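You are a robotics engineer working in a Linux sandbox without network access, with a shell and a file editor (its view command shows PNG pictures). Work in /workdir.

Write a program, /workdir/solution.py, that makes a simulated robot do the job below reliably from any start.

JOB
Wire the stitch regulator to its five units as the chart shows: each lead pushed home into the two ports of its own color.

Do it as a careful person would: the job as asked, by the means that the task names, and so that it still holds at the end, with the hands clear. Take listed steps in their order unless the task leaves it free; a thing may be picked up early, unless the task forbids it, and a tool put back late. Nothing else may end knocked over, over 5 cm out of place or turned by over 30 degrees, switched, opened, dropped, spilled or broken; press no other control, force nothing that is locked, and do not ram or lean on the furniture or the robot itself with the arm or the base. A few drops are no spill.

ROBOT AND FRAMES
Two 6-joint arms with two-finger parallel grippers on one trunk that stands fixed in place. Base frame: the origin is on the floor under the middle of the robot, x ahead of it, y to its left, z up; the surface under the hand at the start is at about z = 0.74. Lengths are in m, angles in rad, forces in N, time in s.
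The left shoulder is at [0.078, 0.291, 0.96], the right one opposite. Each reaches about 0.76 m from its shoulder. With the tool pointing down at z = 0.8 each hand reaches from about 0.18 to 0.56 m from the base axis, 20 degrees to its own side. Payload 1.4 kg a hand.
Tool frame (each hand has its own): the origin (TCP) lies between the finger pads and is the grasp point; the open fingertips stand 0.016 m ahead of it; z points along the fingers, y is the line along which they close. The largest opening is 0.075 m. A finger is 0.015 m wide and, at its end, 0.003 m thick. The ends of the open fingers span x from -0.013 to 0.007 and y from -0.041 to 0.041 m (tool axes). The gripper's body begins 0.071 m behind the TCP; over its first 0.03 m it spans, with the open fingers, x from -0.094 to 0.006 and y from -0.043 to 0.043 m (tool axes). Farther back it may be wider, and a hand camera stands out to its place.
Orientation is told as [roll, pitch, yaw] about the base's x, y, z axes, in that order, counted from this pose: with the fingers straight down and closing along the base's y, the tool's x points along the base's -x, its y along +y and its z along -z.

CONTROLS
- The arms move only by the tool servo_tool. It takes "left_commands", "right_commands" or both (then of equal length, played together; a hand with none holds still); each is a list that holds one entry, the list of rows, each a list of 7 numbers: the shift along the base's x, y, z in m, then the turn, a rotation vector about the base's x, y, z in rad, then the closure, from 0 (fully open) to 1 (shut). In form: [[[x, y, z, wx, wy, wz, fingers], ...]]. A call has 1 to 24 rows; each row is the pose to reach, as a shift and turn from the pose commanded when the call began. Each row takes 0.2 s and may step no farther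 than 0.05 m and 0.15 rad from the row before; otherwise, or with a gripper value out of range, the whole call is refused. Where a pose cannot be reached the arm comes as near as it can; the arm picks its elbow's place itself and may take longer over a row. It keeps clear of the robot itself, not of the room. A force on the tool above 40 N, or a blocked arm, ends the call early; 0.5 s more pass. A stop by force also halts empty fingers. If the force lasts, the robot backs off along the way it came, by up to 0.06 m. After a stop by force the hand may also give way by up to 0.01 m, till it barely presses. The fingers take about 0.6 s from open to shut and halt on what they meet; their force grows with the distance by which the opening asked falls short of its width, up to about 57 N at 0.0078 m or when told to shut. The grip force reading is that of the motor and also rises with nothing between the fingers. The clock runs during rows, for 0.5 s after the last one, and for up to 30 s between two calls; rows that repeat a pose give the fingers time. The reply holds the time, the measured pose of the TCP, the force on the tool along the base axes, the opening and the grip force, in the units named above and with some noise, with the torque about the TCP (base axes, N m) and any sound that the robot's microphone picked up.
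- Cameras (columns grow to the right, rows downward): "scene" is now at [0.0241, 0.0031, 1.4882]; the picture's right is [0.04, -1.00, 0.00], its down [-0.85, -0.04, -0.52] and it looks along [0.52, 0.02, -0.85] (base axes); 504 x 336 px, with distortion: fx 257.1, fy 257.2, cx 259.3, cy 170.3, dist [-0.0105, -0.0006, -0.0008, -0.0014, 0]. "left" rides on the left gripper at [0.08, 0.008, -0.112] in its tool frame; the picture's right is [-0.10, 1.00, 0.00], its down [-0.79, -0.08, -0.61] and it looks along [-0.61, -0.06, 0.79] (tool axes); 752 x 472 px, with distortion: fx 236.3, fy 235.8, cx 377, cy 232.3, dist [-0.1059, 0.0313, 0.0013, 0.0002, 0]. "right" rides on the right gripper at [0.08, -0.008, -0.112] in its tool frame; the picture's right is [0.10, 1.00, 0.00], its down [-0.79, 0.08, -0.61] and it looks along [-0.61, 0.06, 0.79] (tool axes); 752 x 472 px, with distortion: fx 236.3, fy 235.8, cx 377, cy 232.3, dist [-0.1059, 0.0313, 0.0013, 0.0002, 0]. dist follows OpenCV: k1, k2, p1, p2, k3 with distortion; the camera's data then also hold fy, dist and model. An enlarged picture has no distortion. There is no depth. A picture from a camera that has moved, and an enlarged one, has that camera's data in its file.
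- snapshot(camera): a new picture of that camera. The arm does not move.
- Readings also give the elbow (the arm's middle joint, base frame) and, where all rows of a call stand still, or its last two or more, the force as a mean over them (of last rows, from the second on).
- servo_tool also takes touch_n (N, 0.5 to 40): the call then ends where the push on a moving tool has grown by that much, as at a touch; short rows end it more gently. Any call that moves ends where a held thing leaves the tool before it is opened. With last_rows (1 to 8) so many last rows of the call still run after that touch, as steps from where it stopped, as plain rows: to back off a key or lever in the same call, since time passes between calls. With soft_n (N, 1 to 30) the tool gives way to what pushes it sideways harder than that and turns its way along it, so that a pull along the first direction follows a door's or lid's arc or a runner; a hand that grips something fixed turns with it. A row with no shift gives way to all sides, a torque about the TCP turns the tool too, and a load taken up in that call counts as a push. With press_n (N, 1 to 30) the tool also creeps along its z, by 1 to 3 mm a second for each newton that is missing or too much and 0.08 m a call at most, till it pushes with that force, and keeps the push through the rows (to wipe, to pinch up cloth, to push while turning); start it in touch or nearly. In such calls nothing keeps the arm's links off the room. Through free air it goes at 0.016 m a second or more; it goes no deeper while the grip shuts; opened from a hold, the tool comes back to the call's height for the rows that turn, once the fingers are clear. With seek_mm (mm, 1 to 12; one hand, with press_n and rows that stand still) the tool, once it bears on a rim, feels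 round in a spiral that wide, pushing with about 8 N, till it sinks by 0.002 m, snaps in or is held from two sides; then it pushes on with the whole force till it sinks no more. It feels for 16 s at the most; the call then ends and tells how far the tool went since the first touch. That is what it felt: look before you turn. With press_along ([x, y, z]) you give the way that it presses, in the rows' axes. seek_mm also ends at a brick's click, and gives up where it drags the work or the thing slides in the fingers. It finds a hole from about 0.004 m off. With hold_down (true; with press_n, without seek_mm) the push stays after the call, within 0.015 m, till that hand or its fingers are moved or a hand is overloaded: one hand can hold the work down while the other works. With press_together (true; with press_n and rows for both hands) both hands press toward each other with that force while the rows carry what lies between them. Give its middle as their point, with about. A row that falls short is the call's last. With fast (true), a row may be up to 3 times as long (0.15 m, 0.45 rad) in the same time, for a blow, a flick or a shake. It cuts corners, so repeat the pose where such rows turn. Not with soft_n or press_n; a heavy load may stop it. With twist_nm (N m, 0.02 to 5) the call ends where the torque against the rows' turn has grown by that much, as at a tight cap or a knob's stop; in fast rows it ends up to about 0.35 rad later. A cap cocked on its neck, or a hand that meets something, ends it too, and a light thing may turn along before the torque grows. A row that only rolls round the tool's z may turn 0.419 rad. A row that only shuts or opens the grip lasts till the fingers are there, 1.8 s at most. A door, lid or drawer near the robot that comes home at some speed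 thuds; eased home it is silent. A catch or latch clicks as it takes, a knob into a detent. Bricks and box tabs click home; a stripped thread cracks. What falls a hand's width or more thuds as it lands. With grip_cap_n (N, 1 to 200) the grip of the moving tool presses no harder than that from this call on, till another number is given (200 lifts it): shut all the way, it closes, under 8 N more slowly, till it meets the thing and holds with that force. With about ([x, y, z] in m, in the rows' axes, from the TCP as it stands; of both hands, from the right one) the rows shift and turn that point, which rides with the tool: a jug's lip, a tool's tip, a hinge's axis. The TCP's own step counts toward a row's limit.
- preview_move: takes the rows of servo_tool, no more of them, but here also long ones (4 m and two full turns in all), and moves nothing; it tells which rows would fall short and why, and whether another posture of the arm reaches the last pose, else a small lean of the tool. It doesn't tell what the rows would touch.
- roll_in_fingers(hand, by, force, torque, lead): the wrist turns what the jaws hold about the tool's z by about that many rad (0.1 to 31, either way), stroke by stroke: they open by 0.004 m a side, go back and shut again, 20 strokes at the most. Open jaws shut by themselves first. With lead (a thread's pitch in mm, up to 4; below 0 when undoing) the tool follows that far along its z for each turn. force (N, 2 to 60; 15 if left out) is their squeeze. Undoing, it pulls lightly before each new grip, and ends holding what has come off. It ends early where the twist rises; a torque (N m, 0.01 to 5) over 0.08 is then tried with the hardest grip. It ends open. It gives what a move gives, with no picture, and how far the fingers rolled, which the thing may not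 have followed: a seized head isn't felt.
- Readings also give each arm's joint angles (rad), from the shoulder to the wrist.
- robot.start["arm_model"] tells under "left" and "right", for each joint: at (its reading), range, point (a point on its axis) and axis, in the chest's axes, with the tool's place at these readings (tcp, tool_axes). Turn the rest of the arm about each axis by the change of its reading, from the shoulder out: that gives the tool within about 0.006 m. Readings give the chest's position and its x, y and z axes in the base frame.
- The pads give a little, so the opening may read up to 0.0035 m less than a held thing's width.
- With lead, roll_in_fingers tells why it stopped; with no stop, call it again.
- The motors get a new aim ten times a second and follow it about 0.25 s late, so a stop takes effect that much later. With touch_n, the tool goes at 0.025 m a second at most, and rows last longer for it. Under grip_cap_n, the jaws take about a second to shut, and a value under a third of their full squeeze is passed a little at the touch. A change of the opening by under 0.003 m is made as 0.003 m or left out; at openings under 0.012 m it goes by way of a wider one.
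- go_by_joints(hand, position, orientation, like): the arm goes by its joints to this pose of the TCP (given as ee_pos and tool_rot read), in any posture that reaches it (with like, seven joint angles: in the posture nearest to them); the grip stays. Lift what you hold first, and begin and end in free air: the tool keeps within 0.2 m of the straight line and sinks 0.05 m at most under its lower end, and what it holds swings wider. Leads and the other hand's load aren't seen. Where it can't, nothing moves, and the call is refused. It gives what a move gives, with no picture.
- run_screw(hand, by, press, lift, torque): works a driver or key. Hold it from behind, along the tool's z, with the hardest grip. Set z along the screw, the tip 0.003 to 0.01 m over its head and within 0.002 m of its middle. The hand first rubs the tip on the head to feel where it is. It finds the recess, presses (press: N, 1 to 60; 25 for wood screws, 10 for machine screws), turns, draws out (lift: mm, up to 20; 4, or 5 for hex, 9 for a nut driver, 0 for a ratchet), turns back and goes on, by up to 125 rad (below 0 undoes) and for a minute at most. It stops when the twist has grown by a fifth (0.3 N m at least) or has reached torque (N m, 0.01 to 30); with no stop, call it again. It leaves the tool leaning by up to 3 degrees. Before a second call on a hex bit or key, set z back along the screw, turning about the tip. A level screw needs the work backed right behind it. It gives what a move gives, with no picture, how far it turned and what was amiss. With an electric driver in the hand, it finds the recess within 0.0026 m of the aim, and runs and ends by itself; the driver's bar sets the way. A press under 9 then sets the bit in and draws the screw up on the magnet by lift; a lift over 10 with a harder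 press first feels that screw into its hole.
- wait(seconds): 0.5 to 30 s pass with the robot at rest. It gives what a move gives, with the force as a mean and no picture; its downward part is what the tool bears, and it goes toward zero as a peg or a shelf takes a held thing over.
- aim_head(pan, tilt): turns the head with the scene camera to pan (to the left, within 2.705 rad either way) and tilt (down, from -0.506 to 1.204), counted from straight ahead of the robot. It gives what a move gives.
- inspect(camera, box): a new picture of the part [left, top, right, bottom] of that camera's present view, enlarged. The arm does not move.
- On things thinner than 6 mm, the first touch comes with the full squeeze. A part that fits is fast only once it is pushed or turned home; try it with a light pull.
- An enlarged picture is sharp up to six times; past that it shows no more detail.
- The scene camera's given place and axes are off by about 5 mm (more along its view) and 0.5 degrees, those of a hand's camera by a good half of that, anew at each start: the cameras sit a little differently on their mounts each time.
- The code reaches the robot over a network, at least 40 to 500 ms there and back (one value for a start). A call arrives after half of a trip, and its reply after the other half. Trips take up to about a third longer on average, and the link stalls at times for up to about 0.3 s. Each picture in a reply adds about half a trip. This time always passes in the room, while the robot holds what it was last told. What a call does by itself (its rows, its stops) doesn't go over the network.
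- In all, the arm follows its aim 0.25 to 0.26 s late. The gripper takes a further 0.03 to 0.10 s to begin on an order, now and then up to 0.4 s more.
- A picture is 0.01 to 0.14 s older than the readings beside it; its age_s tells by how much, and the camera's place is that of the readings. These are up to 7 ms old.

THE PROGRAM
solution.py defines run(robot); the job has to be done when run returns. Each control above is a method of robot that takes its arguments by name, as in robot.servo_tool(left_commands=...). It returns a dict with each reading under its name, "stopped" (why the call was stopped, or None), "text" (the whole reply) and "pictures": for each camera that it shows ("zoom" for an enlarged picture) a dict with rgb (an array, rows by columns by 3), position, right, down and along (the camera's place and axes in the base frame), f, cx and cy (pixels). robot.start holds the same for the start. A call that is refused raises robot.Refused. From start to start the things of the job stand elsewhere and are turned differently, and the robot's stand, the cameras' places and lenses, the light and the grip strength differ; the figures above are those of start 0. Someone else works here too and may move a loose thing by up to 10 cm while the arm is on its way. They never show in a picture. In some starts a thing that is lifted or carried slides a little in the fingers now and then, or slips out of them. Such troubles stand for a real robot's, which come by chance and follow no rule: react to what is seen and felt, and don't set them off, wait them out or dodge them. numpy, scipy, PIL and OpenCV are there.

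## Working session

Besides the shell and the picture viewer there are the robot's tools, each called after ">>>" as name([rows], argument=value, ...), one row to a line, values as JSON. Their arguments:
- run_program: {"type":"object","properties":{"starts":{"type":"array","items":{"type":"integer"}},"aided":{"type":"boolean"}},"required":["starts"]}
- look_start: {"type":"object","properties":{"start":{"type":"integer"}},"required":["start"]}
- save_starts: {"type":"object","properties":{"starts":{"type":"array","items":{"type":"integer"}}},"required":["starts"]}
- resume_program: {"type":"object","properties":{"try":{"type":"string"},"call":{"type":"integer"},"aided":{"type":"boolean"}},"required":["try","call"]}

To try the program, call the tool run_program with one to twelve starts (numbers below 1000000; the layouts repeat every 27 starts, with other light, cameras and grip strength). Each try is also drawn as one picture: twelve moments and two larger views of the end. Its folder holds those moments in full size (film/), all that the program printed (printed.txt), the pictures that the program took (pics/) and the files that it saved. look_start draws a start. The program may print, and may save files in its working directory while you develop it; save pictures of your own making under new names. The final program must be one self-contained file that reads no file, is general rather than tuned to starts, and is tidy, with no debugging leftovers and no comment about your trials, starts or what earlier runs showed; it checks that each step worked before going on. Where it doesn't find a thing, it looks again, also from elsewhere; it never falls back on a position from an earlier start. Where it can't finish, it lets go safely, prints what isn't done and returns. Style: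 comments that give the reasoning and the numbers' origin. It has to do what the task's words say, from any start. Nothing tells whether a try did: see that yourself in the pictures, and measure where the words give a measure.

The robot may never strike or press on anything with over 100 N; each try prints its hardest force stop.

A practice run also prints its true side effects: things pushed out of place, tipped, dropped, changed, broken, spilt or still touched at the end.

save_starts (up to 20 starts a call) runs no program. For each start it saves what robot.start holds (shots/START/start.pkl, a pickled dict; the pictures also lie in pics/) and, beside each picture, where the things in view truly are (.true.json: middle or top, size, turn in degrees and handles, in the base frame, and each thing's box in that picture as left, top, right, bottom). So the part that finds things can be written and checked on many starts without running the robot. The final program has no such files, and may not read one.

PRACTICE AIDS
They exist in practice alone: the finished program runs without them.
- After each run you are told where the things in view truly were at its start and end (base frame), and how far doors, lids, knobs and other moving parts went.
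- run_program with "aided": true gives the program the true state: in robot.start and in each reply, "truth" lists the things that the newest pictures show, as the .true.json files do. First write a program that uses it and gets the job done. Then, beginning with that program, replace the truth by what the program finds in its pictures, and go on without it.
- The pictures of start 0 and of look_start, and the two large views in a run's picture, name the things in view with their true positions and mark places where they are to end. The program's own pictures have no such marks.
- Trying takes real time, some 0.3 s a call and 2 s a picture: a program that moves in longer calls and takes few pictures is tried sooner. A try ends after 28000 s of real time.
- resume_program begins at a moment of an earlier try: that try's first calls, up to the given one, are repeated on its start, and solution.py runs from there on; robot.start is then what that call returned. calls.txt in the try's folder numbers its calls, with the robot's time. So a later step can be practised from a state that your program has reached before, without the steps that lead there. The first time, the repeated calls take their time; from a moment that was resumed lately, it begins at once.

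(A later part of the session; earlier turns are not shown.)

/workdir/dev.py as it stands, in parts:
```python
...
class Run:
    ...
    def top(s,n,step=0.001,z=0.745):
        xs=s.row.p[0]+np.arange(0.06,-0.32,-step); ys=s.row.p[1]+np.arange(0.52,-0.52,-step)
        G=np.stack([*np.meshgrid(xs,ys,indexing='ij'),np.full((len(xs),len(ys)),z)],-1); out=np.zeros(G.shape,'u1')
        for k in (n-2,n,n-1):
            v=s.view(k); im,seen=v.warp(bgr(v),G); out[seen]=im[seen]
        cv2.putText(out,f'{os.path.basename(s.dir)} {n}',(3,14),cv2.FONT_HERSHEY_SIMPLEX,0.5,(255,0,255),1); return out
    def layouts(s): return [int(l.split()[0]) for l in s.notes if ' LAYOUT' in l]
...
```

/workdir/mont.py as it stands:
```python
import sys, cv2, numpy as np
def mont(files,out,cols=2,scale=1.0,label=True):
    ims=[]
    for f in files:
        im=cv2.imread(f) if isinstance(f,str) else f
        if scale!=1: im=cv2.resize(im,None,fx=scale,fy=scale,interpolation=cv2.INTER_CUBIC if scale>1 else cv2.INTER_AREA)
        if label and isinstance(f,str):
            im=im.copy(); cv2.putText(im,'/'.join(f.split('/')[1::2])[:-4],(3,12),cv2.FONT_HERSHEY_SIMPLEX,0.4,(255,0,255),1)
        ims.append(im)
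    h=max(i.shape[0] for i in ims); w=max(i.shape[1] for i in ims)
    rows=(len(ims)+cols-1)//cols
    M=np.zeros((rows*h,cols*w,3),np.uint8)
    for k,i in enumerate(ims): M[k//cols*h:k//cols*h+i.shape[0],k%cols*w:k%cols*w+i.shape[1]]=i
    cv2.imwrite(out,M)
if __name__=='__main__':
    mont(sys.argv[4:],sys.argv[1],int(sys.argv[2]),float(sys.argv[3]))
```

>>> run_program(starts=[7,8,9,10,11,12,13,27], aided=true)

```text
start 7: the program ran to its end; ended at 1054 s after 549 calls; force stops 0; side effects: none; picture: runs/032_start7/film.png
truly, at the start (base frame, m): black lead middle [0.514, 0.371, 0.743]; black plug middle [0.463, 0.461, 0.747], turned 65.0 degrees; black plug middle [0.427, 0.385, 0.747], turned 65.0 degrees; yellow lead middle [0.507, 0.149, 0.743]; yellow plug middle [0.427, 0.141, 0.747], turned 95.0 degrees; yellow plug middle [0.434, 0.057, 0.747], turned 95.0 degrees; green lead middle [0.43, 0.063, 0.743]; green plug middle [0.318, 0.102, 0.747], turned 104.0 degrees; green plug middle [0.338, 0.021, 0.747], turned 104.0 degrees; blue lead middle [0.518, -0.106, 0.743]; blue plug middle [0.442, -0.072, 0.747], turned 88.0 degrees; blue plug middle [0.44, -0.156, 0.747], turned 88.0 degrees; red lead middle [0.507, -0.273, 0.743]; red plug middle [0.439, -0.235, 0.747], turned 63.0 degrees; red plug middle [0.401, -0.31, 0.747], turned 63.0 degrees
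truly, at the end (base frame, m): black lead middle [0.477, 0.268, 0.759]; black plug middle [0.53, 0.385, 0.782], turned -90.0 degrees; black plug middle [0.53, 0.15, 0.782], turned -90.0 degrees; yellow lead middle [0.47, 0.212, 0.769]; yellow plug middle [0.531, 0.1, 0.782], turned 90.0 degrees; yellow plug middle [0.531, 0.305, 0.782], turned -90.0 degrees; green lead middle [0.465, 0.143, 0.768]; green plug middle [0.532, 0.05, 0.782], turned -90.0 degrees; green plug middle [0.531, 0.228, 0.782], turned -90.0 degrees; blue lead middle [0.515, -0.083, 0.758]; blue plug middle [0.529, 0.0, 0.782], turned -90.0 degrees; blue plug middle [0.529, -0.155, 0.782], turned -90.0 degrees; red lead middle [0.49, -0.155, 0.76]; red plug middle [0.54, -0.05, 0.782], turned -90.0 degrees; red plug middle [0.54, -0.265, 0.782], turned -90.0 degrees
All ten plugs are home.
calls 549 clock 1049.6

start 8: the program ran to its end; ended at 1153 s after 559 calls; force stops 0; side effects: none; picture: runs/032_start8/film.png
truly, at the start (base frame, m): black lead middle [0.411, 0.321, 0.743]; black plug middle [0.311, 0.363, 0.747], turned 90.0 degrees; black plug middle [0.311, 0.279, 0.747], turned 90.0 degrees; yellow lead middle [0.451, 0.187, 0.743]; yellow plug middle [0.347, 0.224, 0.747], turned 93.0 degrees; yellow plug middle [0.351, 0.141, 0.747], turned 93.0 degrees; green lead middle [0.512, 0.014, 0.743]; green plug middle [0.424, 0.074, 0.747], turned 94.0 degrees; green plug middle [0.43, -0.01, 0.747], turned 94.0 degrees; blue lead middle [0.441, -0.117, 0.743]; blue plug middle [0.334, -0.134, 0.747], turned 122.0 degrees; blue plug middle [0.378, -0.205, 0.747], turned 122.0 degrees; red lead middle [0.514, -0.306, 0.743]; red plug middle [0.426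, -0.269, 0.747], turned 85.0 degrees; red plug middle [0.419, -0.353, 0.747], turned 85.0 degrees
truly, at the end (base frame, m): black lead middle [0.456, 0.22, 0.761]; black plug middle [0.53, 0.335, 0.782], turned -90.0 degrees; black plug middle [0.53, 0.1, 0.782], turned -90.0 degrees; yellow lead middle [0.507, 0.146, 0.761]; yellow plug middle [0.531, 0.255, 0.782], turned -90.0 degrees; yellow plug middle [0.531, 0.05, 0.782], turned -90.0 degrees; green lead middle [0.519, 0.086, 0.76]; green plug middle [0.531, 0.178, 0.782], turned -90.0 degrees; green plug middle [0.531, 0.0, 0.782], turned -90.0 degrees; blue lead middle [0.435, -0.125, 0.76]; blue plug middle [0.529, -0.205, 0.782], turned -91.0 degrees; blue plug middle [0.529, -0.05, 0.782], turned -90.0 degrees; red lead middle [0.49, -0.206, 0.758]; red plug middle [0.54, -0.1, 0.782], turned -90.0 degrees; red plug middle [0.54, -0.315, 0.782], turned -90.0 degrees; quilting thread cone middle [0.475, 0.55, 0.79], turned -90.0 degrees
133 SETBACK no free way
243 SETBACK no free way
376 SETBACK the plug did not go in
442 SETBACK the fingers do not hold the plug alone
All ten plugs are home.
calls 559 clock 1148.4

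start 9: the program ran to its end; ended at 944 s after 601 calls; force stops 0; side effects: none; picture: runs/032_start9/film.png
truly, at the start (base frame, m): black lead middle [0.468, 0.31, 0.743]; black plug middle [0.386, 0.37, 0.747], turned 68.0 degrees; black plug middle [0.354, 0.292, 0.747], turned 68.0 degrees; yellow lead middle [0.517, 0.203, 0.743]; yellow plug middle [0.432, 0.25, 0.747], turned 93.0 degrees; yellow plug middle [0.436, 0.166, 0.747], turned 93.0 degrees; green lead middle [0.477, 0.04, 0.743]; green plug middle [0.391, 0.109, 0.747], turned 74.0 degrees; green plug middle [0.367, 0.029, 0.747], turned 74.0 degrees; blue lead middle [0.476, -0.117, 0.743]; blue plug middle [0.389, -0.052, 0.747], turned 76.0 degrees; blue plug middle [0.369, -0.134, 0.747], turned 76.0 degrees; red lead middle [0.513, -0.257, 0.743]; red plug middle [0.44, -0.21, 0.747], turned 69.0 degrees; red plug middle [0.41, -0.288, 0.747], turned 69.0 degrees
truly, at the end (base frame, m): black lead middle [0.466, 0.259, 0.761]; black plug middle [0.53, 0.385, 0.782], turned -90.0 degrees; black plug middle [0.53, 0.15, 0.782], turned -90.0 degrees; yellow lead middle [0.502, 0.198, 0.757]; yellow plug middle [0.531, 0.305, 0.782], turned -90.0 degrees; yellow plug middle [0.531, 0.1, 0.782], turned -90.0 degrees; green lead middle [0.505, 0.121, 0.762]; green plug middle [0.531, 0.228, 0.782], turned -90.0 degrees; green plug middle [0.531, 0.05, 0.782], turned -90.0 degrees; blue lead middle [0.501, -0.09, 0.762]; blue plug middle [0.529, 0.0, 0.782], turned -90.0 degrees; blue plug middle [0.529, -0.155, 0.782], turned -90.0 degrees; red lead middle [0.506, -0.15, 0.761]; red plug middle [0.54, -0.05, 0.782], turned -90.0 degrees; red plug middle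 [0.54, -0.265, 0.782], turned -90.0 degrees
208 SETBACK the fingers do not hold the plug alone
414 SETBACK the fingers do not hold the plug alone
450 SETBACK the plug did not go in
All ten plugs are home.
calls 601 clock 941.4

start 10: the program ran to its end; ended at 1022 s after 622 calls; force stops 0; side effects: none; picture: runs/032_start10/film.png
truly, at the start (base frame, m): black lead middle [0.424, 0.352, 0.743]; black plug middle [0.311, 0.362, 0.747], turned 114.0 degrees; black plug middle [0.345, 0.285, 0.747], turned 114.0 degrees; yellow lead middle [0.507, 0.224, 0.743]; yellow plug middle [0.46, 0.333, 0.748], turned 67.0 degrees; yellow plug middle [0.428, 0.256, 0.747], turned 67.0 degrees; green lead middle [0.526, 0.049, 0.743]; green plug middle [0.451, 0.076, 0.747], turned 109.0 degrees; green plug middle [0.478, -0.004, 0.747], turned 109.0 degrees; blue lead middle [0.425, -0.049, 0.743]; blue plug middle [0.336, 0.025, 0.747], turned 85.0 degrees; blue plug middle [0.328, -0.059, 0.747], turned 85.0 degrees; red lead middle [0.517, -0.269, 0.743]; red plug middle [0.431, -0.256, 0.747], turned 92.0 degrees; red plug middle [0.433, -0.34, 0.747], turned 92.0 degrees
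truly, at the end (base frame, m): black lead middle [0.489, 0.271, 0.76]; black plug middle [0.53, 0.385, 0.782], turned -90.0 degrees; black plug middle [0.53, 0.15, 0.782], turned -90.0 degrees; yellow lead middle [0.508, 0.194, 0.766]; yellow plug middle [0.531, 0.305, 0.782], turned -90.0 degrees; yellow plug middle [0.531, 0.1, 0.782], turned -90.0 degrees; green lead middle [0.51, 0.173, 0.763]; green plug middle [0.531, 0.05, 0.782], turned 90.0 degrees; green plug middle [0.531, 0.228, 0.782], turned -89.0 degrees; blue lead middle [0.473, -0.09, 0.764]; blue plug middle [0.529, -0.155, 0.782], turned -90.0 degrees; blue plug middle [0.529, 0.0, 0.782], turned -90.0 degrees; red lead middle [0.474, -0.158, 0.76]; red plug middle [0.54, -0.05, 0.782], turned -90.0 degrees; red plug middle [0.539, -0.265, 0.782], turned -90.0 degrees
162 SETBACK the plug did not go in
348 SETBACK the plug did not go in
401 SETBACK the fingers do not hold the plug alone
All ten plugs are home.
calls 622 clock 1018.6

start 11: the program ran to its end; ended at 860 s after 510 calls; force stops 0; side effects: none; picture: runs/032_start11/film.png
truly, at the start (base frame, m): black lead middle [0.468, 0.395, 0.743]; black plug middle [0.386, 0.425, 0.747], turned 99.0 degrees; black plug middle [0.398, 0.342, 0.747], turned 99.0 degrees; yellow lead middle [0.408, 0.226, 0.743]; yellow plug middle [0.314, 0.284, 0.747], turned 80.0 degrees; yellow plug middle [0.3, 0.202, 0.747], turned 80.0 degrees; green lead middle [0.45, 0.102, 0.743]; green plug middle [0.342, 0.114, 0.747], turned 116.0 degrees; green plug middle [0.379, 0.039, 0.747], turned 116.0 degrees; blue lead middle [0.433, -0.016, 0.743]; blue plug middle [0.326, -0.03, 0.747], turned 120.0 degrees; blue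 plug middle [0.367, -0.103, 0.747], turned 120.0 degrees; red lead middle [0.469, -0.194, 0.743]; red plug middle [0.373, -0.165, 0.747], turned 113.0 degrees; red plug middle [0.405, -0.243, 0.747], turned 113.0 degrees
truly, at the end (base frame, m): black lead middle [0.434, 0.316, 0.757]; black plug middle [0.48, 0.435, 0.782], turned -90.0 degrees; black plug middle [0.48, 0.2, 0.782], turned -90.0 degrees; yellow lead middle [0.424, 0.26, 0.762]; yellow plug middle [0.481, 0.355, 0.782], turned -90.0 degrees; yellow plug middle [0.481, 0.15, 0.782], turned -90.0 degrees; green lead middle [0.45, 0.222, 0.763]; green plug middle [0.481, 0.1, 0.782], turned 90.0 degrees; green plug middle [0.481, 0.278, 0.782], turned -89.0 degrees; blue lead middle [0.386, -0.026, 0.76]; blue plug middle [0.479, -0.105, 0.782], turned -90.0 degrees; blue plug middle [0.479, 0.05, 0.782], turned -90.0 degrees; red lead middle [0.428, -0.112, 0.768]; red plug middle [0.49, 0.0, 0.782], turned -90.0 degrees; red plug middle [0.49, -0.215, 0.782], turned -90.0 degrees
414 SETBACK the plug did not go in
All ten plugs are home.
calls 510 clock 856.6

start 12: the program ran to its end; ended at 862 s after 534 calls; force stops 0; side effects: none; picture: runs/032_start12/film.png
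truly, at the start (base frame, m): black lead middle [0.522, 0.366, 0.748]; black plug middle [0.502, 0.451, 0.747], turned 50.0 degrees; black plug middle [0.448, 0.386, 0.747], turned 50.0 degrees; yellow lead middle [0.46, 0.233, 0.743]; yellow plug middle [0.356, 0.27, 0.747], turned 93.0 degrees; yellow plug middle [0.36, 0.186, 0.747], turned 93.0 degrees; green lead middle [0.526, -0.007, 0.744]; green plug middle [0.489, -0.006, 0.747], turned 69.0 degrees; green plug middle [0.458, -0.084, 0.747], turned 69.0 degrees; blue lead middle [0.486, -0.094, 0.743]; blue plug middle [0.386, -0.049, 0.747], turned 94.0 degrees; blue plug middle [0.391, -0.133, 0.747], turned 94.0 degrees; red lead middle [0.52, -0.264, 0.743]; red plug middle [0.474, -0.218, 0.747], turned 54.0 degrees; red plug middle [0.425, -0.286, 0.747], turned 54.0 degrees
truly, at the end (base frame, m): black lead middle [0.489, 0.288, 0.781]; black plug middle [0.53, 0.385, 0.782], turned -89.0 degrees; black plug middle [0.53, 0.15, 0.782], turned -91.0 degrees; yellow lead middle [0.476, 0.194, 0.762]; yellow plug middle [0.531, 0.305, 0.782], turned -90.0 degrees; yellow plug middle [0.531, 0.1, 0.782], turned -91.0 degrees; green lead middle [0.448, 0.124, 0.76]; green plug middle [0.531, 0.05, 0.782], turned -90.0 degrees; green plug middle [0.531, 0.228, 0.782], turned -89.0 degrees; blue lead middle [0.512, -0.056, 0.762]; blue plug middle [0.529, 0.0, 0.782], turned -90.0 degrees; blue plug middle [0.529, -0.155, 0.782], turned -89.0 degrees; red lead middle [0.504, -0.146, 0.764]; red plug middle [0.54, -0.05, 0.782], turned -90.0 degrees; red plug middle [0.54, -0.265, 0.782], turned -90.0 degrees
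176 SETBACK the plug did not go in
All ten plugs are home.
calls 534 clock 859.1

start 13: the program ran to its end; ended at 1054 s after 536 calls; force stops 0; side effects: none; picture: runs/032_start13/film.png
truly, at the start (base frame, m): black lead middle [0.47, 0.327, 0.746]; black plug middle [0.447, 0.404, 0.747], turned 59.0 degrees; black plug middle [0.404, 0.332, 0.747], turned 59.0 degrees; yellow lead middle [0.414, 0.248, 0.743]; yellow plug middle [0.304, 0.285, 0.747], turned 103.0 degrees; yellow plug middle [0.323, 0.204, 0.747], turned 103.0 degrees; green lead middle [0.473, 0.04, 0.743]; green plug middle [0.406, 0.072, 0.747], turned 85.0 degrees; green plug middle [0.399, -0.012, 0.747], turned 85.0 degrees; blue lead middle [0.359, -0.06, 0.743]; blue plug middle [0.257, -0.008, 0.747], turned 95.0 degrees; blue plug middle [0.264, -0.091, 0.747], turned 95.0 degrees; red lead middle [0.449, -0.304, 0.743]; red plug middle [0.357, -0.27, 0.747], turned 80.0 degrees; red plug middle [0.342, -0.353, 0.747], turned 80.0 degrees
truly, at the end (base frame, m): black lead middle [0.434, 0.286, 0.78]; black plug middle [0.478, 0.384, 0.782], turned -87.0 degrees; black plug middle [0.48, 0.151, 0.782], turned -92.0 degrees; yellow lead middle [0.448, 0.212, 0.762]; yellow plug middle [0.481, 0.305, 0.782], turned -90.0 degrees; yellow plug middle [0.481, 0.1, 0.782], turned -90.0 degrees; green lead middle [0.451, 0.144, 0.758]; green plug middle [0.481, 0.228, 0.782], turned -90.0 degrees; green plug middle [0.481, 0.05, 0.782], turned -90.0 degrees; blue lead middle [0.451, -0.059, 0.761]; blue plug middle [0.48, 0.0, 0.782], turned -90.0 degrees; blue plug middle [0.479, -0.155, 0.782], turned -90.0 degrees; red lead middle [0.419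, -0.165, 0.76]; red plug middle [0.49, -0.05, 0.782], turned -90.0 degrees; red plug middle [0.49, -0.265, 0.782], turned -90.0 degrees; quilting thread cone middle [0.425, 0.6, 0.79], turned -90.0 degrees
All ten plugs are home.
calls 536 clock 1050.1

start 27: the program ran to its end; ended at 1193 s after 566 calls; force stops 0; side effects: none; picture: runs/032_start27/film.png
truly, at the start (base frame, m): black lead middle [0.439, 0.34, 0.743]; black plug middle [0.357, 0.412, 0.747], turned 72.0 degrees; black plug middle [0.33, 0.332, 0.747], turned 72.0 degrees; yellow lead middle [0.517, 0.195, 0.743]; yellow plug middle [0.426, 0.207, 0.747], turned 121.0 degrees; yellow plug middle [0.47, 0.135, 0.747], turned 121.0 degrees; green lead middle [0.534, 0.041, 0.754]; green plug middle [0.492, 0.065, 0.747], turned 84.0 degrees; green plug middle [0.484, -0.018, 0.747], turned 84.0 degrees; blue lead middle [0.423, -0.13, 0.743]; blue plug middle [0.334, -0.068, 0.747], turned 78.0 degrees; blue plug middle [0.316, -0.15, 0.747], turned 78.0 degrees; red lead middle [0.494, -0.267, 0.743]; red plug middle [0.389, -0.3, 0.747], turned 126.0 degrees; red plug middle [0.439, -0.368, 0.747], turned 126.0 degrees
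truly, at the end (base frame, m): black lead middle [0.479, 0.275, 0.76]; black plug middle [0.53, 0.385, 0.782], turned -90.0 degrees; black plug middle [0.53, 0.15, 0.782], turned -90.0 degrees; yellow lead middle [0.492, 0.195, 0.759]; yellow plug middle [0.531, 0.305, 0.782], turned -90.0 degrees; yellow plug middle [0.531, 0.1, 0.782], turned -90.0 degrees; green lead middle [0.481, 0.14, 0.791]; green plug middle [0.531, 0.05, 0.782], turned -90.0 degrees; green plug middle [0.531, 0.228, 0.782], turned -89.0 degrees; blue lead middle [0.502, -0.093, 0.762]; blue plug middle [0.529, 0.0, 0.782], turned -90.0 degrees; blue plug middle [0.529, -0.155, 0.782], turned -90.0 degrees; red lead middle [0.483, -0.164, 0.762]; red plug middle [0.54, -0.05, 0.782], turned -90.0 degrees; red plug middle [0.54, -0.265, 0.782], turned -90.0 degrees
All ten plugs are home.
calls 566 clock 1187.9
```

```bash
cd /workdir; python3 brief.py 032_start13 | cut -c1-200; grep SEATED runs/032_start13/notes.txt | tail -4 | cut -c1-140;  python3 brief.py 032_start12 | grep -E 'black|\*\*' | cut -c1-200; python3 - <<'E'
from dev import *
ims=[]
for r in ('032_start13','032_start12','032_start27'):
    R=Run(r); n=R.layouts()[-1]; ims.append(R.top(n,0.0007)[:330,130:1030])
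cv2.imwrite('o.png',np.vstack(ims))
E
```

```text
   [9] bla(-90,282 149) bla(-47,353 149) yel(-189,236 192) yel(-170,154 193) gre(-95,-62 175) gre(-87,22 175) blu(-239,-57 185) blu(-231,-141 185) red(-143,-405 169) red(-128,-323 169) 
9 4.5 left black (-90,282 149) B 15 -> (-87,105 255) g   [34] bla(-89,117 249) bla(-55,342 122) 
34 1.4 left black (-55,342 122) A -12 -> (-78,338 91) 0 g g g t1.3 f P!   [80] bla(-93,130 253) 
80 1.1 left black (-93,130 253) A 35 ->  3 g t1.7 f P!   [109]  
109 4.5 left green (-87,22 175) B 15 -> (-120,88 60) g   [125] gre(-120,92 114) 
125 4.8 left green (-120,92 114) B 15 -> (-120,89 60) g   [141]  
141 5.0 right green (-95,-62 175) B 15 -> (-133,-110 270) g   [166] gre(-135,-102 236) gre(-124,95 140) 
166 1.6 left green (-135,-102 236) A 35 ->  5 g t1.4 f P!   [196] yel(-190,238 204) yel(-174,157 215) gre(-110,104 181) 
196 5.6 left green (-110,104 181) B 15 -> (-80,220 75) g   [212] gre(-84,222 94) 
212 4.9 left green (-84,222 94) A 20 -> (-122,230 23) 2 g g t-3.9 f P P!   [249]  
249 4.1 right red (-128,-323 169) B -12 -> (-74,-238 75) g   [265] red(-144,-408 154) red(-75,-239 84) 
265 1.5 right red (-75,-239 84) A 35 ->  7 g t1.6 f P P!   [298] red(-161,-391 235) 
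298 1.7 right red (-161,-391 235) A 3 -> (-161,-391 266) 9 g g t1.4 f f P P!   [342]  
342 3.2 left yellow (-174,157 213) A -25 -> (-155,160 287) 4 g g t1.1 f P!   [378] yel(-235,231 194) 
378 3.6 left yellow (-235,231 194) B -12 -> (-80,270 60) g   [394] yel(-101,298 65) 
394 0.7 left yellow (-101,298 65) A 35 ->  1 g t0.8 f f P!   [428]  
428 3.8 right blue (-230,-141 190) B -12 -> (-172,-280 315) g   [444] blu(-175,-284 268) 
444 2.6 right blue (-175,-284 268) A 20 -> (-205,-314 291) 8 g g t1.4 f f f P!   [488] blu(-254,-57 190) 
488 4.5 left blue (-254,-57 190) B -25 -> (-127,-31 75) g   [505] blu(-160,-2 112) 
505 2.4 right blue (-160,-2 112) A 35 ->  6 g t2. f P!   [536]  

444 SEATED 0:0.7/0.9 1:0.5/0.7 2:-0.5/0.9 3:-1.0/0.9 4:0.8/0.8 5:-0.6/1.0 7:0.1/0.9 9:0.5/0.8
488 SEATED 0:0.7/1.0 1:0.5/0.8 2:-0.5/0.9 3:-1.0/0.9 4:0.8/0.7 5:-0.5/1.0 7:0.2/0.8 8:0.0/1.0 9:0.5/0.8
505 SEATED 0:0.7/0.9 1:0.6/0.7 2:-0.5/1.0 3:-1.0/0.9 4:0.8/0.8 5:-0.6/1.0 7:-0.1/0.8 8:0.4/1.1 9:0.5/0.8
536 SEATED 0:0.7/0.9 1:0.6/0.8 2:-0.5/0.9 3:-1.0/0.9 4:0.9/0.8 5:-0.5/1.0 6:-0.2/0.5 7:0.3/0.8 8:0.4/1.1 9:0.5/0.8
9 3.5 left black (-97,336 141) B 3 -> (-77,183 285) g   [35] bla(-92,185 256) 
35 0.7 left black (-92,185 256) A 35 ->  3 g t2.6 f P!   [64] bla(-74,344 99) 
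64 0.4 left black (-74,344 99) A 35 ->  0 g t2.1 f P!   [93]  
147 2.6 left green (-70,77 257) A 3 -> (-108,58 283) 5 g g g g **  the plug did not go in   [183] gre(-113,94 274) 
```

View /workdir/o.png

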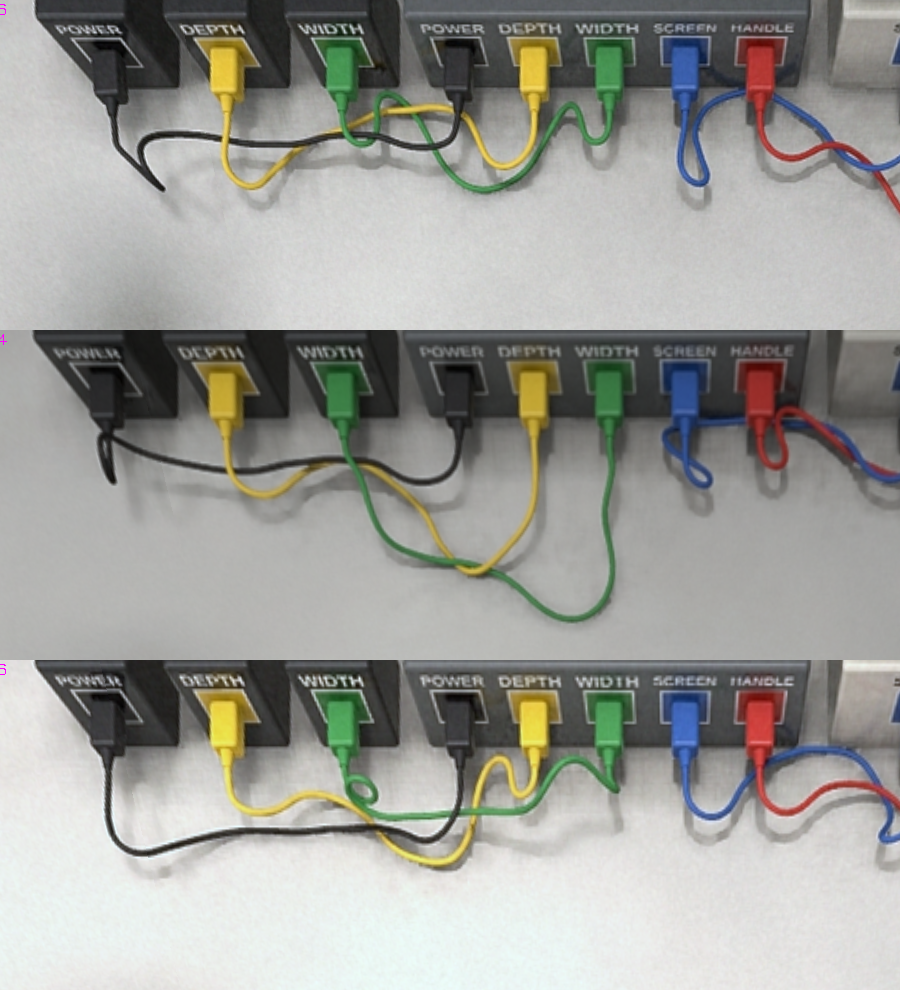

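```bash
cd /workdir; awk '$1>=60 && $1<=125' runs/032_start13/notes.txt | grep -v -E 'LAYOUT| see ' | cut -c1-150; python3 - <<'E'
from dev import *
R=Run('032_start13')
last=None
for n,name,k,r in R.log:
    for t in r.get('truth') or []:
        if t['name']=='black plug' and t['centre'][0]>0.47 and t['centre'][1]>0.37:
            s=(t['centre'],t['yaw'],t['tilt'])
            if s!=last: print(n,s)
            last=s
ims=[R.top(n,0.001)[:260,60:560] for n in (9,34,80,109)]
cv2.imwrite('o.png',np.vstack([np.hstack(ims[:2]),np.hstack(ims[2:])]))
print([ (n,np.round(r['left_contact_force'],0).tolist()) for n,name,k,r in R.log if 85<n<106 and name=='servo_tool'])
E
```

```text
62   hold [-0.3 -0.  -0. ] [ 0.1  0.1 -0. ] 0.99 0.0171
67   plate [ 1.3 10.3 -0.8] [-0.  -0.2  0.3] [-3.1 -0.4  0. ]  true [ 4. 16. -1.] -90.0 90
69   at 4 [-6.7 -1.6 -0.6] [-0.3  0.5 -0.1] [-2.9 -0.1  0.4]  true [-2.  5.  0.] -91.0 90
70   in [-0.8 -0.1 -0.6] [0.  0.7 0.1] [-3.3 -1.5  0.5]  true [4. 6. 0.] -90.0 89
72   feel 0 [ 2.7 -0.1  0. ] [ 0.   0.1 -0.2] [-0.5 -0.2 -2. ]  true [6. 6. 0.] -90.0 90
73   push 19 [8.3 1.5 0.1] [ 0.3 -0.9  0.2] [ 3.2 -0.3 -6.3] snap true [12.  6.  0.] -90.0 91
76   released true [12.  6.  0.] -90.0 91
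80 SEATED 0:0.7/0.9
80 STEP 1.1 left black (-93,130 253) A 35 ->  3
87   grasp miss [ 0.2 -1.9  0.3] [-0.9  0.9  1.2]
88   width 0.0171 held [-4.5  0.  17.8] [180.  -35.2 180. ] seen [-4.5  2.1 17.8] [-178.8  -35.2  179.4]
90   hold [-4.5 -0.1  0.6] [ 0.4 -0.6 -0. ] 1.0 0.0171
93   slid? [-0.1  0.2  0.2] [ 0.1 -0.  -0. ] 0.98 0.0171
96   plate [1.7 6.9 0.7] [-0.2 -0.  -0.2] [-4.4  0.4 -1. ]  true [ 3. 13.  1.] -91.0 90
98   at 4 [-4.5  1.5  1. ] [-0.3 -0.2  0.5] [-2.2  1.5  1.4]  true [-1.  8.  1.] -91.0 91
99   in [ 0.1  0.1 -0.9] [-0.1  0.6 -0.1] [-3.5  1.5  4.1]  true [4. 6. 0.] -91.0 90
101   feel 0 [3.  0.6 0.2] [-0.2  0.   0. ] [-3.   0.3 -1.5]  true [6. 6. 0.] -91.0 90
102   push 19 [9.7 0.4 0.3] [-0.2 -0.6  0.3] [-0.5  0.4 -1.9] snap true [13.  6.  0.] -91.0 91
105   released true [13.  6.  0.] -91.0 91
109 SEATED 0:0.7/0.8 3:-1.0/0.8
109 STEP 4.5 left green (-87,22 175) B 15 -> (-120,88 60) 
116   grasp miss [ 1.9 -0.7 -2.8] [ 2.8 -1.2  0.1]
117   width 0.0171 held [-2.1 -0.  10.3] [180.   14.5   0. ] seen [-2.1 -0.7 10.3] [-180.    14.5   -0.1]
125 SEATED 0:0.7/0.9 3:-0.9/0.9
125 STEP 4.8 left green (-120,92 114) B 15 -> (-120,89 60) 
71 ([0.472, 0.385, 0.782], -90.0, 90)
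73 ([0.478, 0.385, 0.782], -90.0, 91)
91 ([0.478, 0.384, 0.782], -88.0, 91)
99 ([0.478, 0.384, 0.782], -87.0, 91)
240 ([0.478, 0.384, 0.782], -86.0, 91)
421 ([0.478, 0.384, 0.782], -87.0, 91)
[(86, [-1.0, 1.0, 1.0]), (88, [-0.0, 1.0, 1.0]), (89, [0.0, -0.0, -2.0]), (91, [0.0, -0.0, 1.0]), (94, [-2.0, 2.0, 0.0]), (95, [-4.0, 0.0, -1.0]), (97, [-2.0, 2.0, 0.0]), (98, [-2.0, 2.0, 1.0]), (99, [-4.0, 2.0, 4.0]), (100, [-3.0, 0.0, -2.0]), (102, [-0.0, 0.0, -2.0]), (103, [1.0, -0.0, -1.0]), (104, [-1.0, 0.0, 0.0]), (105, [2.0, -1.0, -1.0])]
```

View /workdir/o.png

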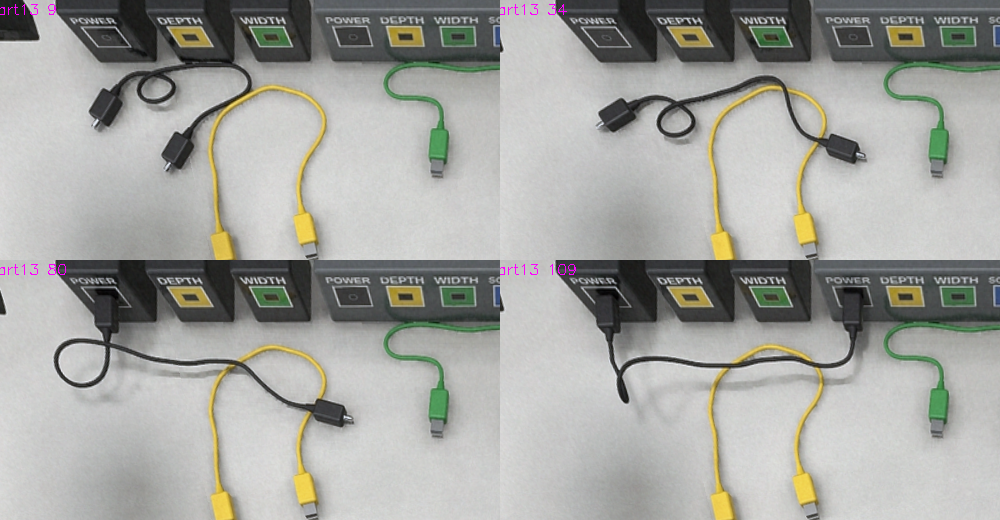

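```bash
cd /workdir && ls && wc -l src/*.py && cp -r src src_032 && cat b.sh && cat exp/dbg.py
```

```text
__pycache__
an1.py
an10.py
an11.py
an12.py
an13.py
an14.py
an15.py
an16.py
an17.py
an2.py
an3.py
an30.py
an31.py
an32.py
an33.py
an34.py
an35.py
an36.py
an4.py
an40.py
an41.py
an5.py
an6.py
an7.py
an8.py
an9.py
b.sh
ba.py
brief.py
dev.py
e1.py
ed.py
exp
kin.py
mont.py
o.png
pics
runs
shots
solution.py
src
src_022
src_029
src_030
start0
sub.py
t1.py
t2.py
vis0.py
   80 src/a_geo.py
  187 src/b_see.py
  192 src/c_plug.py
   52 src/d_fingers.py
  234 src/e_hand.py
   59 src/f_room.py
  132 src/g_space.py
   83 src/h_layout.py
  200 src/i_plan.py
  412 src/j_skills.py
   98 src/k_run.py
 1729 total
#!/bin/bash
cd /workdir; cat src/[a-y]_*.py "$@" > solution.py; python3 -m py_compile solution.py


import pickle, time
np.set_printoptions(precision=4,suppress=True,linewidth=200)
STEPS=40
FILLED=[]
def preset(job): job.space.filled|=set(FILLED); job.space.snapped|=set(FILLED); job.space.first_seen={n:{} for n in FILLED}
class Spy:
    def __init__(s,r): s.r=r; s.start=r.start; s.Refused=r.Refused; s.n=0; s.log=[]; s.truth=r.start.get('truth',[]); s.np=0; s.clock=0; s.moves=[]; s.pics=[]
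    def __getattr__(s,name):
        def f(**k):
            r=getattr(s.r,name)(**k); s.n+=1; s.clock=r.get('clock',s.clock)
            s.log.append((s.n,name,k,{a:b for a,b in r.items() if a!='pictures'}))
            if r.get('truth'): s.truth=r['truth']
            ex=[l for l in r['text'].split('\n') if l.strip() and not l.startswith(('left_','right_','chest','head','clock','left joints','right joints','stops so far','heard','stopped in'))]
            if name not in('snapshot','inspect') and (r['stopped'] or ex): note('  !',name,r['stopped'],ex)
            return r
        return f
SPY=None; OUT=None
def note(*a):
    line=f"{SPY.n} "+' '.join(str(x) for x in a)
    OUT.write(line+'\n'); OUT.flush()
    if 'SETBACK' in line or 'ERROR' in line: print(line[:150])
def fmt(P): return f"{(P.p*1e3).round(1)} {np.degrees(Rotation.from_matrix(P.R).as_euler('xyz')).round(1)}"
def f2(P): return f"({P.p[0]*1e3:.0f},{P.p[1]*1e3:.0f} {np.degrees(P.heading())%360:.0f})"
def d6(d): return f"{(d[:3]*1e3).round(1)} {np.degrees(d[3:]).round(1)}"
def truth_of(p,colour):
    T=[t for t in SPY.truth if t['name']==colour+' plug']
    return min(T,key=lambda t:np.linalg.norm(p-t['centre'])) if T else None
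def off_truth(fit,colour):
    t=fit and truth_of(fit.p,colour)
    return f"err {((fit.p-t['centre'])*1e3).round()} {np.degrees(wrap(fit.heading()-np.radians(t['yaw']+90))):.0f}" if t else ''
def tip_truth(colour,port):
    t=truth_of(port.p,colour)
    return f"true {((port.inv()(t['centre'])+X*(BODY[0]+TIPS[colour][0]))*1e3).round()} {t['yaw']} {t['tilt']}" if t else ''
def note_tip(tag,w): note('  '+tag,fmt(w.port.inv()@w.hand.tool@w.tip()),w.hand.force,w.hand.heard,tip_truth(w.colour,w.port))
def trace(hand,start,path,way): SPY.moves.append((SPY.n,hand.name,start,np.array(path),way,hand.q,hand.lead.copy()))
def note_layout(row,layout,loose):
    note('LAYOUT t=%.0f'%SPY.clock,' '.join(c[:3]+':'+''.join(f2(row.inv()@p)+'%.1f'%s for s,p in layout.plugs[c][:len(loose[c])+1]) for c in COLOURS if layout.plugs[c]),' '.join(o[:3]+'>'+u[:3] for o,u,p in layout.crossings))
    if layout.seated: note('SEATED',' '.join(f"{n}:{p*1e3:.1f}/{s:.1f}" for n,(p,s) in sorted(layout.seated.items())))
def note_step(row,s,L):
    note('STEP %.1f'%s.cost,s.hand.name,s.colour,f2(row.inv()@s.plug),'B' if s.backward else 'A',round(np.degrees(s.pitch)),'->','' if s.spot is None else f2(row.inv()@s.spot),'' if s.port is None else s.port)
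_look=Hand.look
def look(self,*a,**k):
    v=_look(self,*a,**k); SPY.pics.append((SPY.n,self.name,v.pose.p,v.pose.R,self.tool.p,self.tool.R,v.balance)); return v
Hand.look=look
_hlook=Head.look
def hlook(self,*a,**k):
    v=_hlook(self,*a,**k); SPY.pics.append((SPY.n,'head',v.pose.p,v.pose.R,None,None,v.balance)); return v
Head.look=hlook
_run=run
def run(robot):
    global SPY,OUT
    SPY=Spy(robot); OUT=open('notes.txt','w')
    try: _run(SPY)
    except Exception:
        import traceback; note('ERROR',traceback.format_exc()); print(traceback.format_exc()[-600:])
    finally: pickle.dump((SPY.log,SPY.pics,SPY.moves),open('log.pkl','wb')); OUT.close(); print('calls',SPY.n,'clock',SPY.clock)
```

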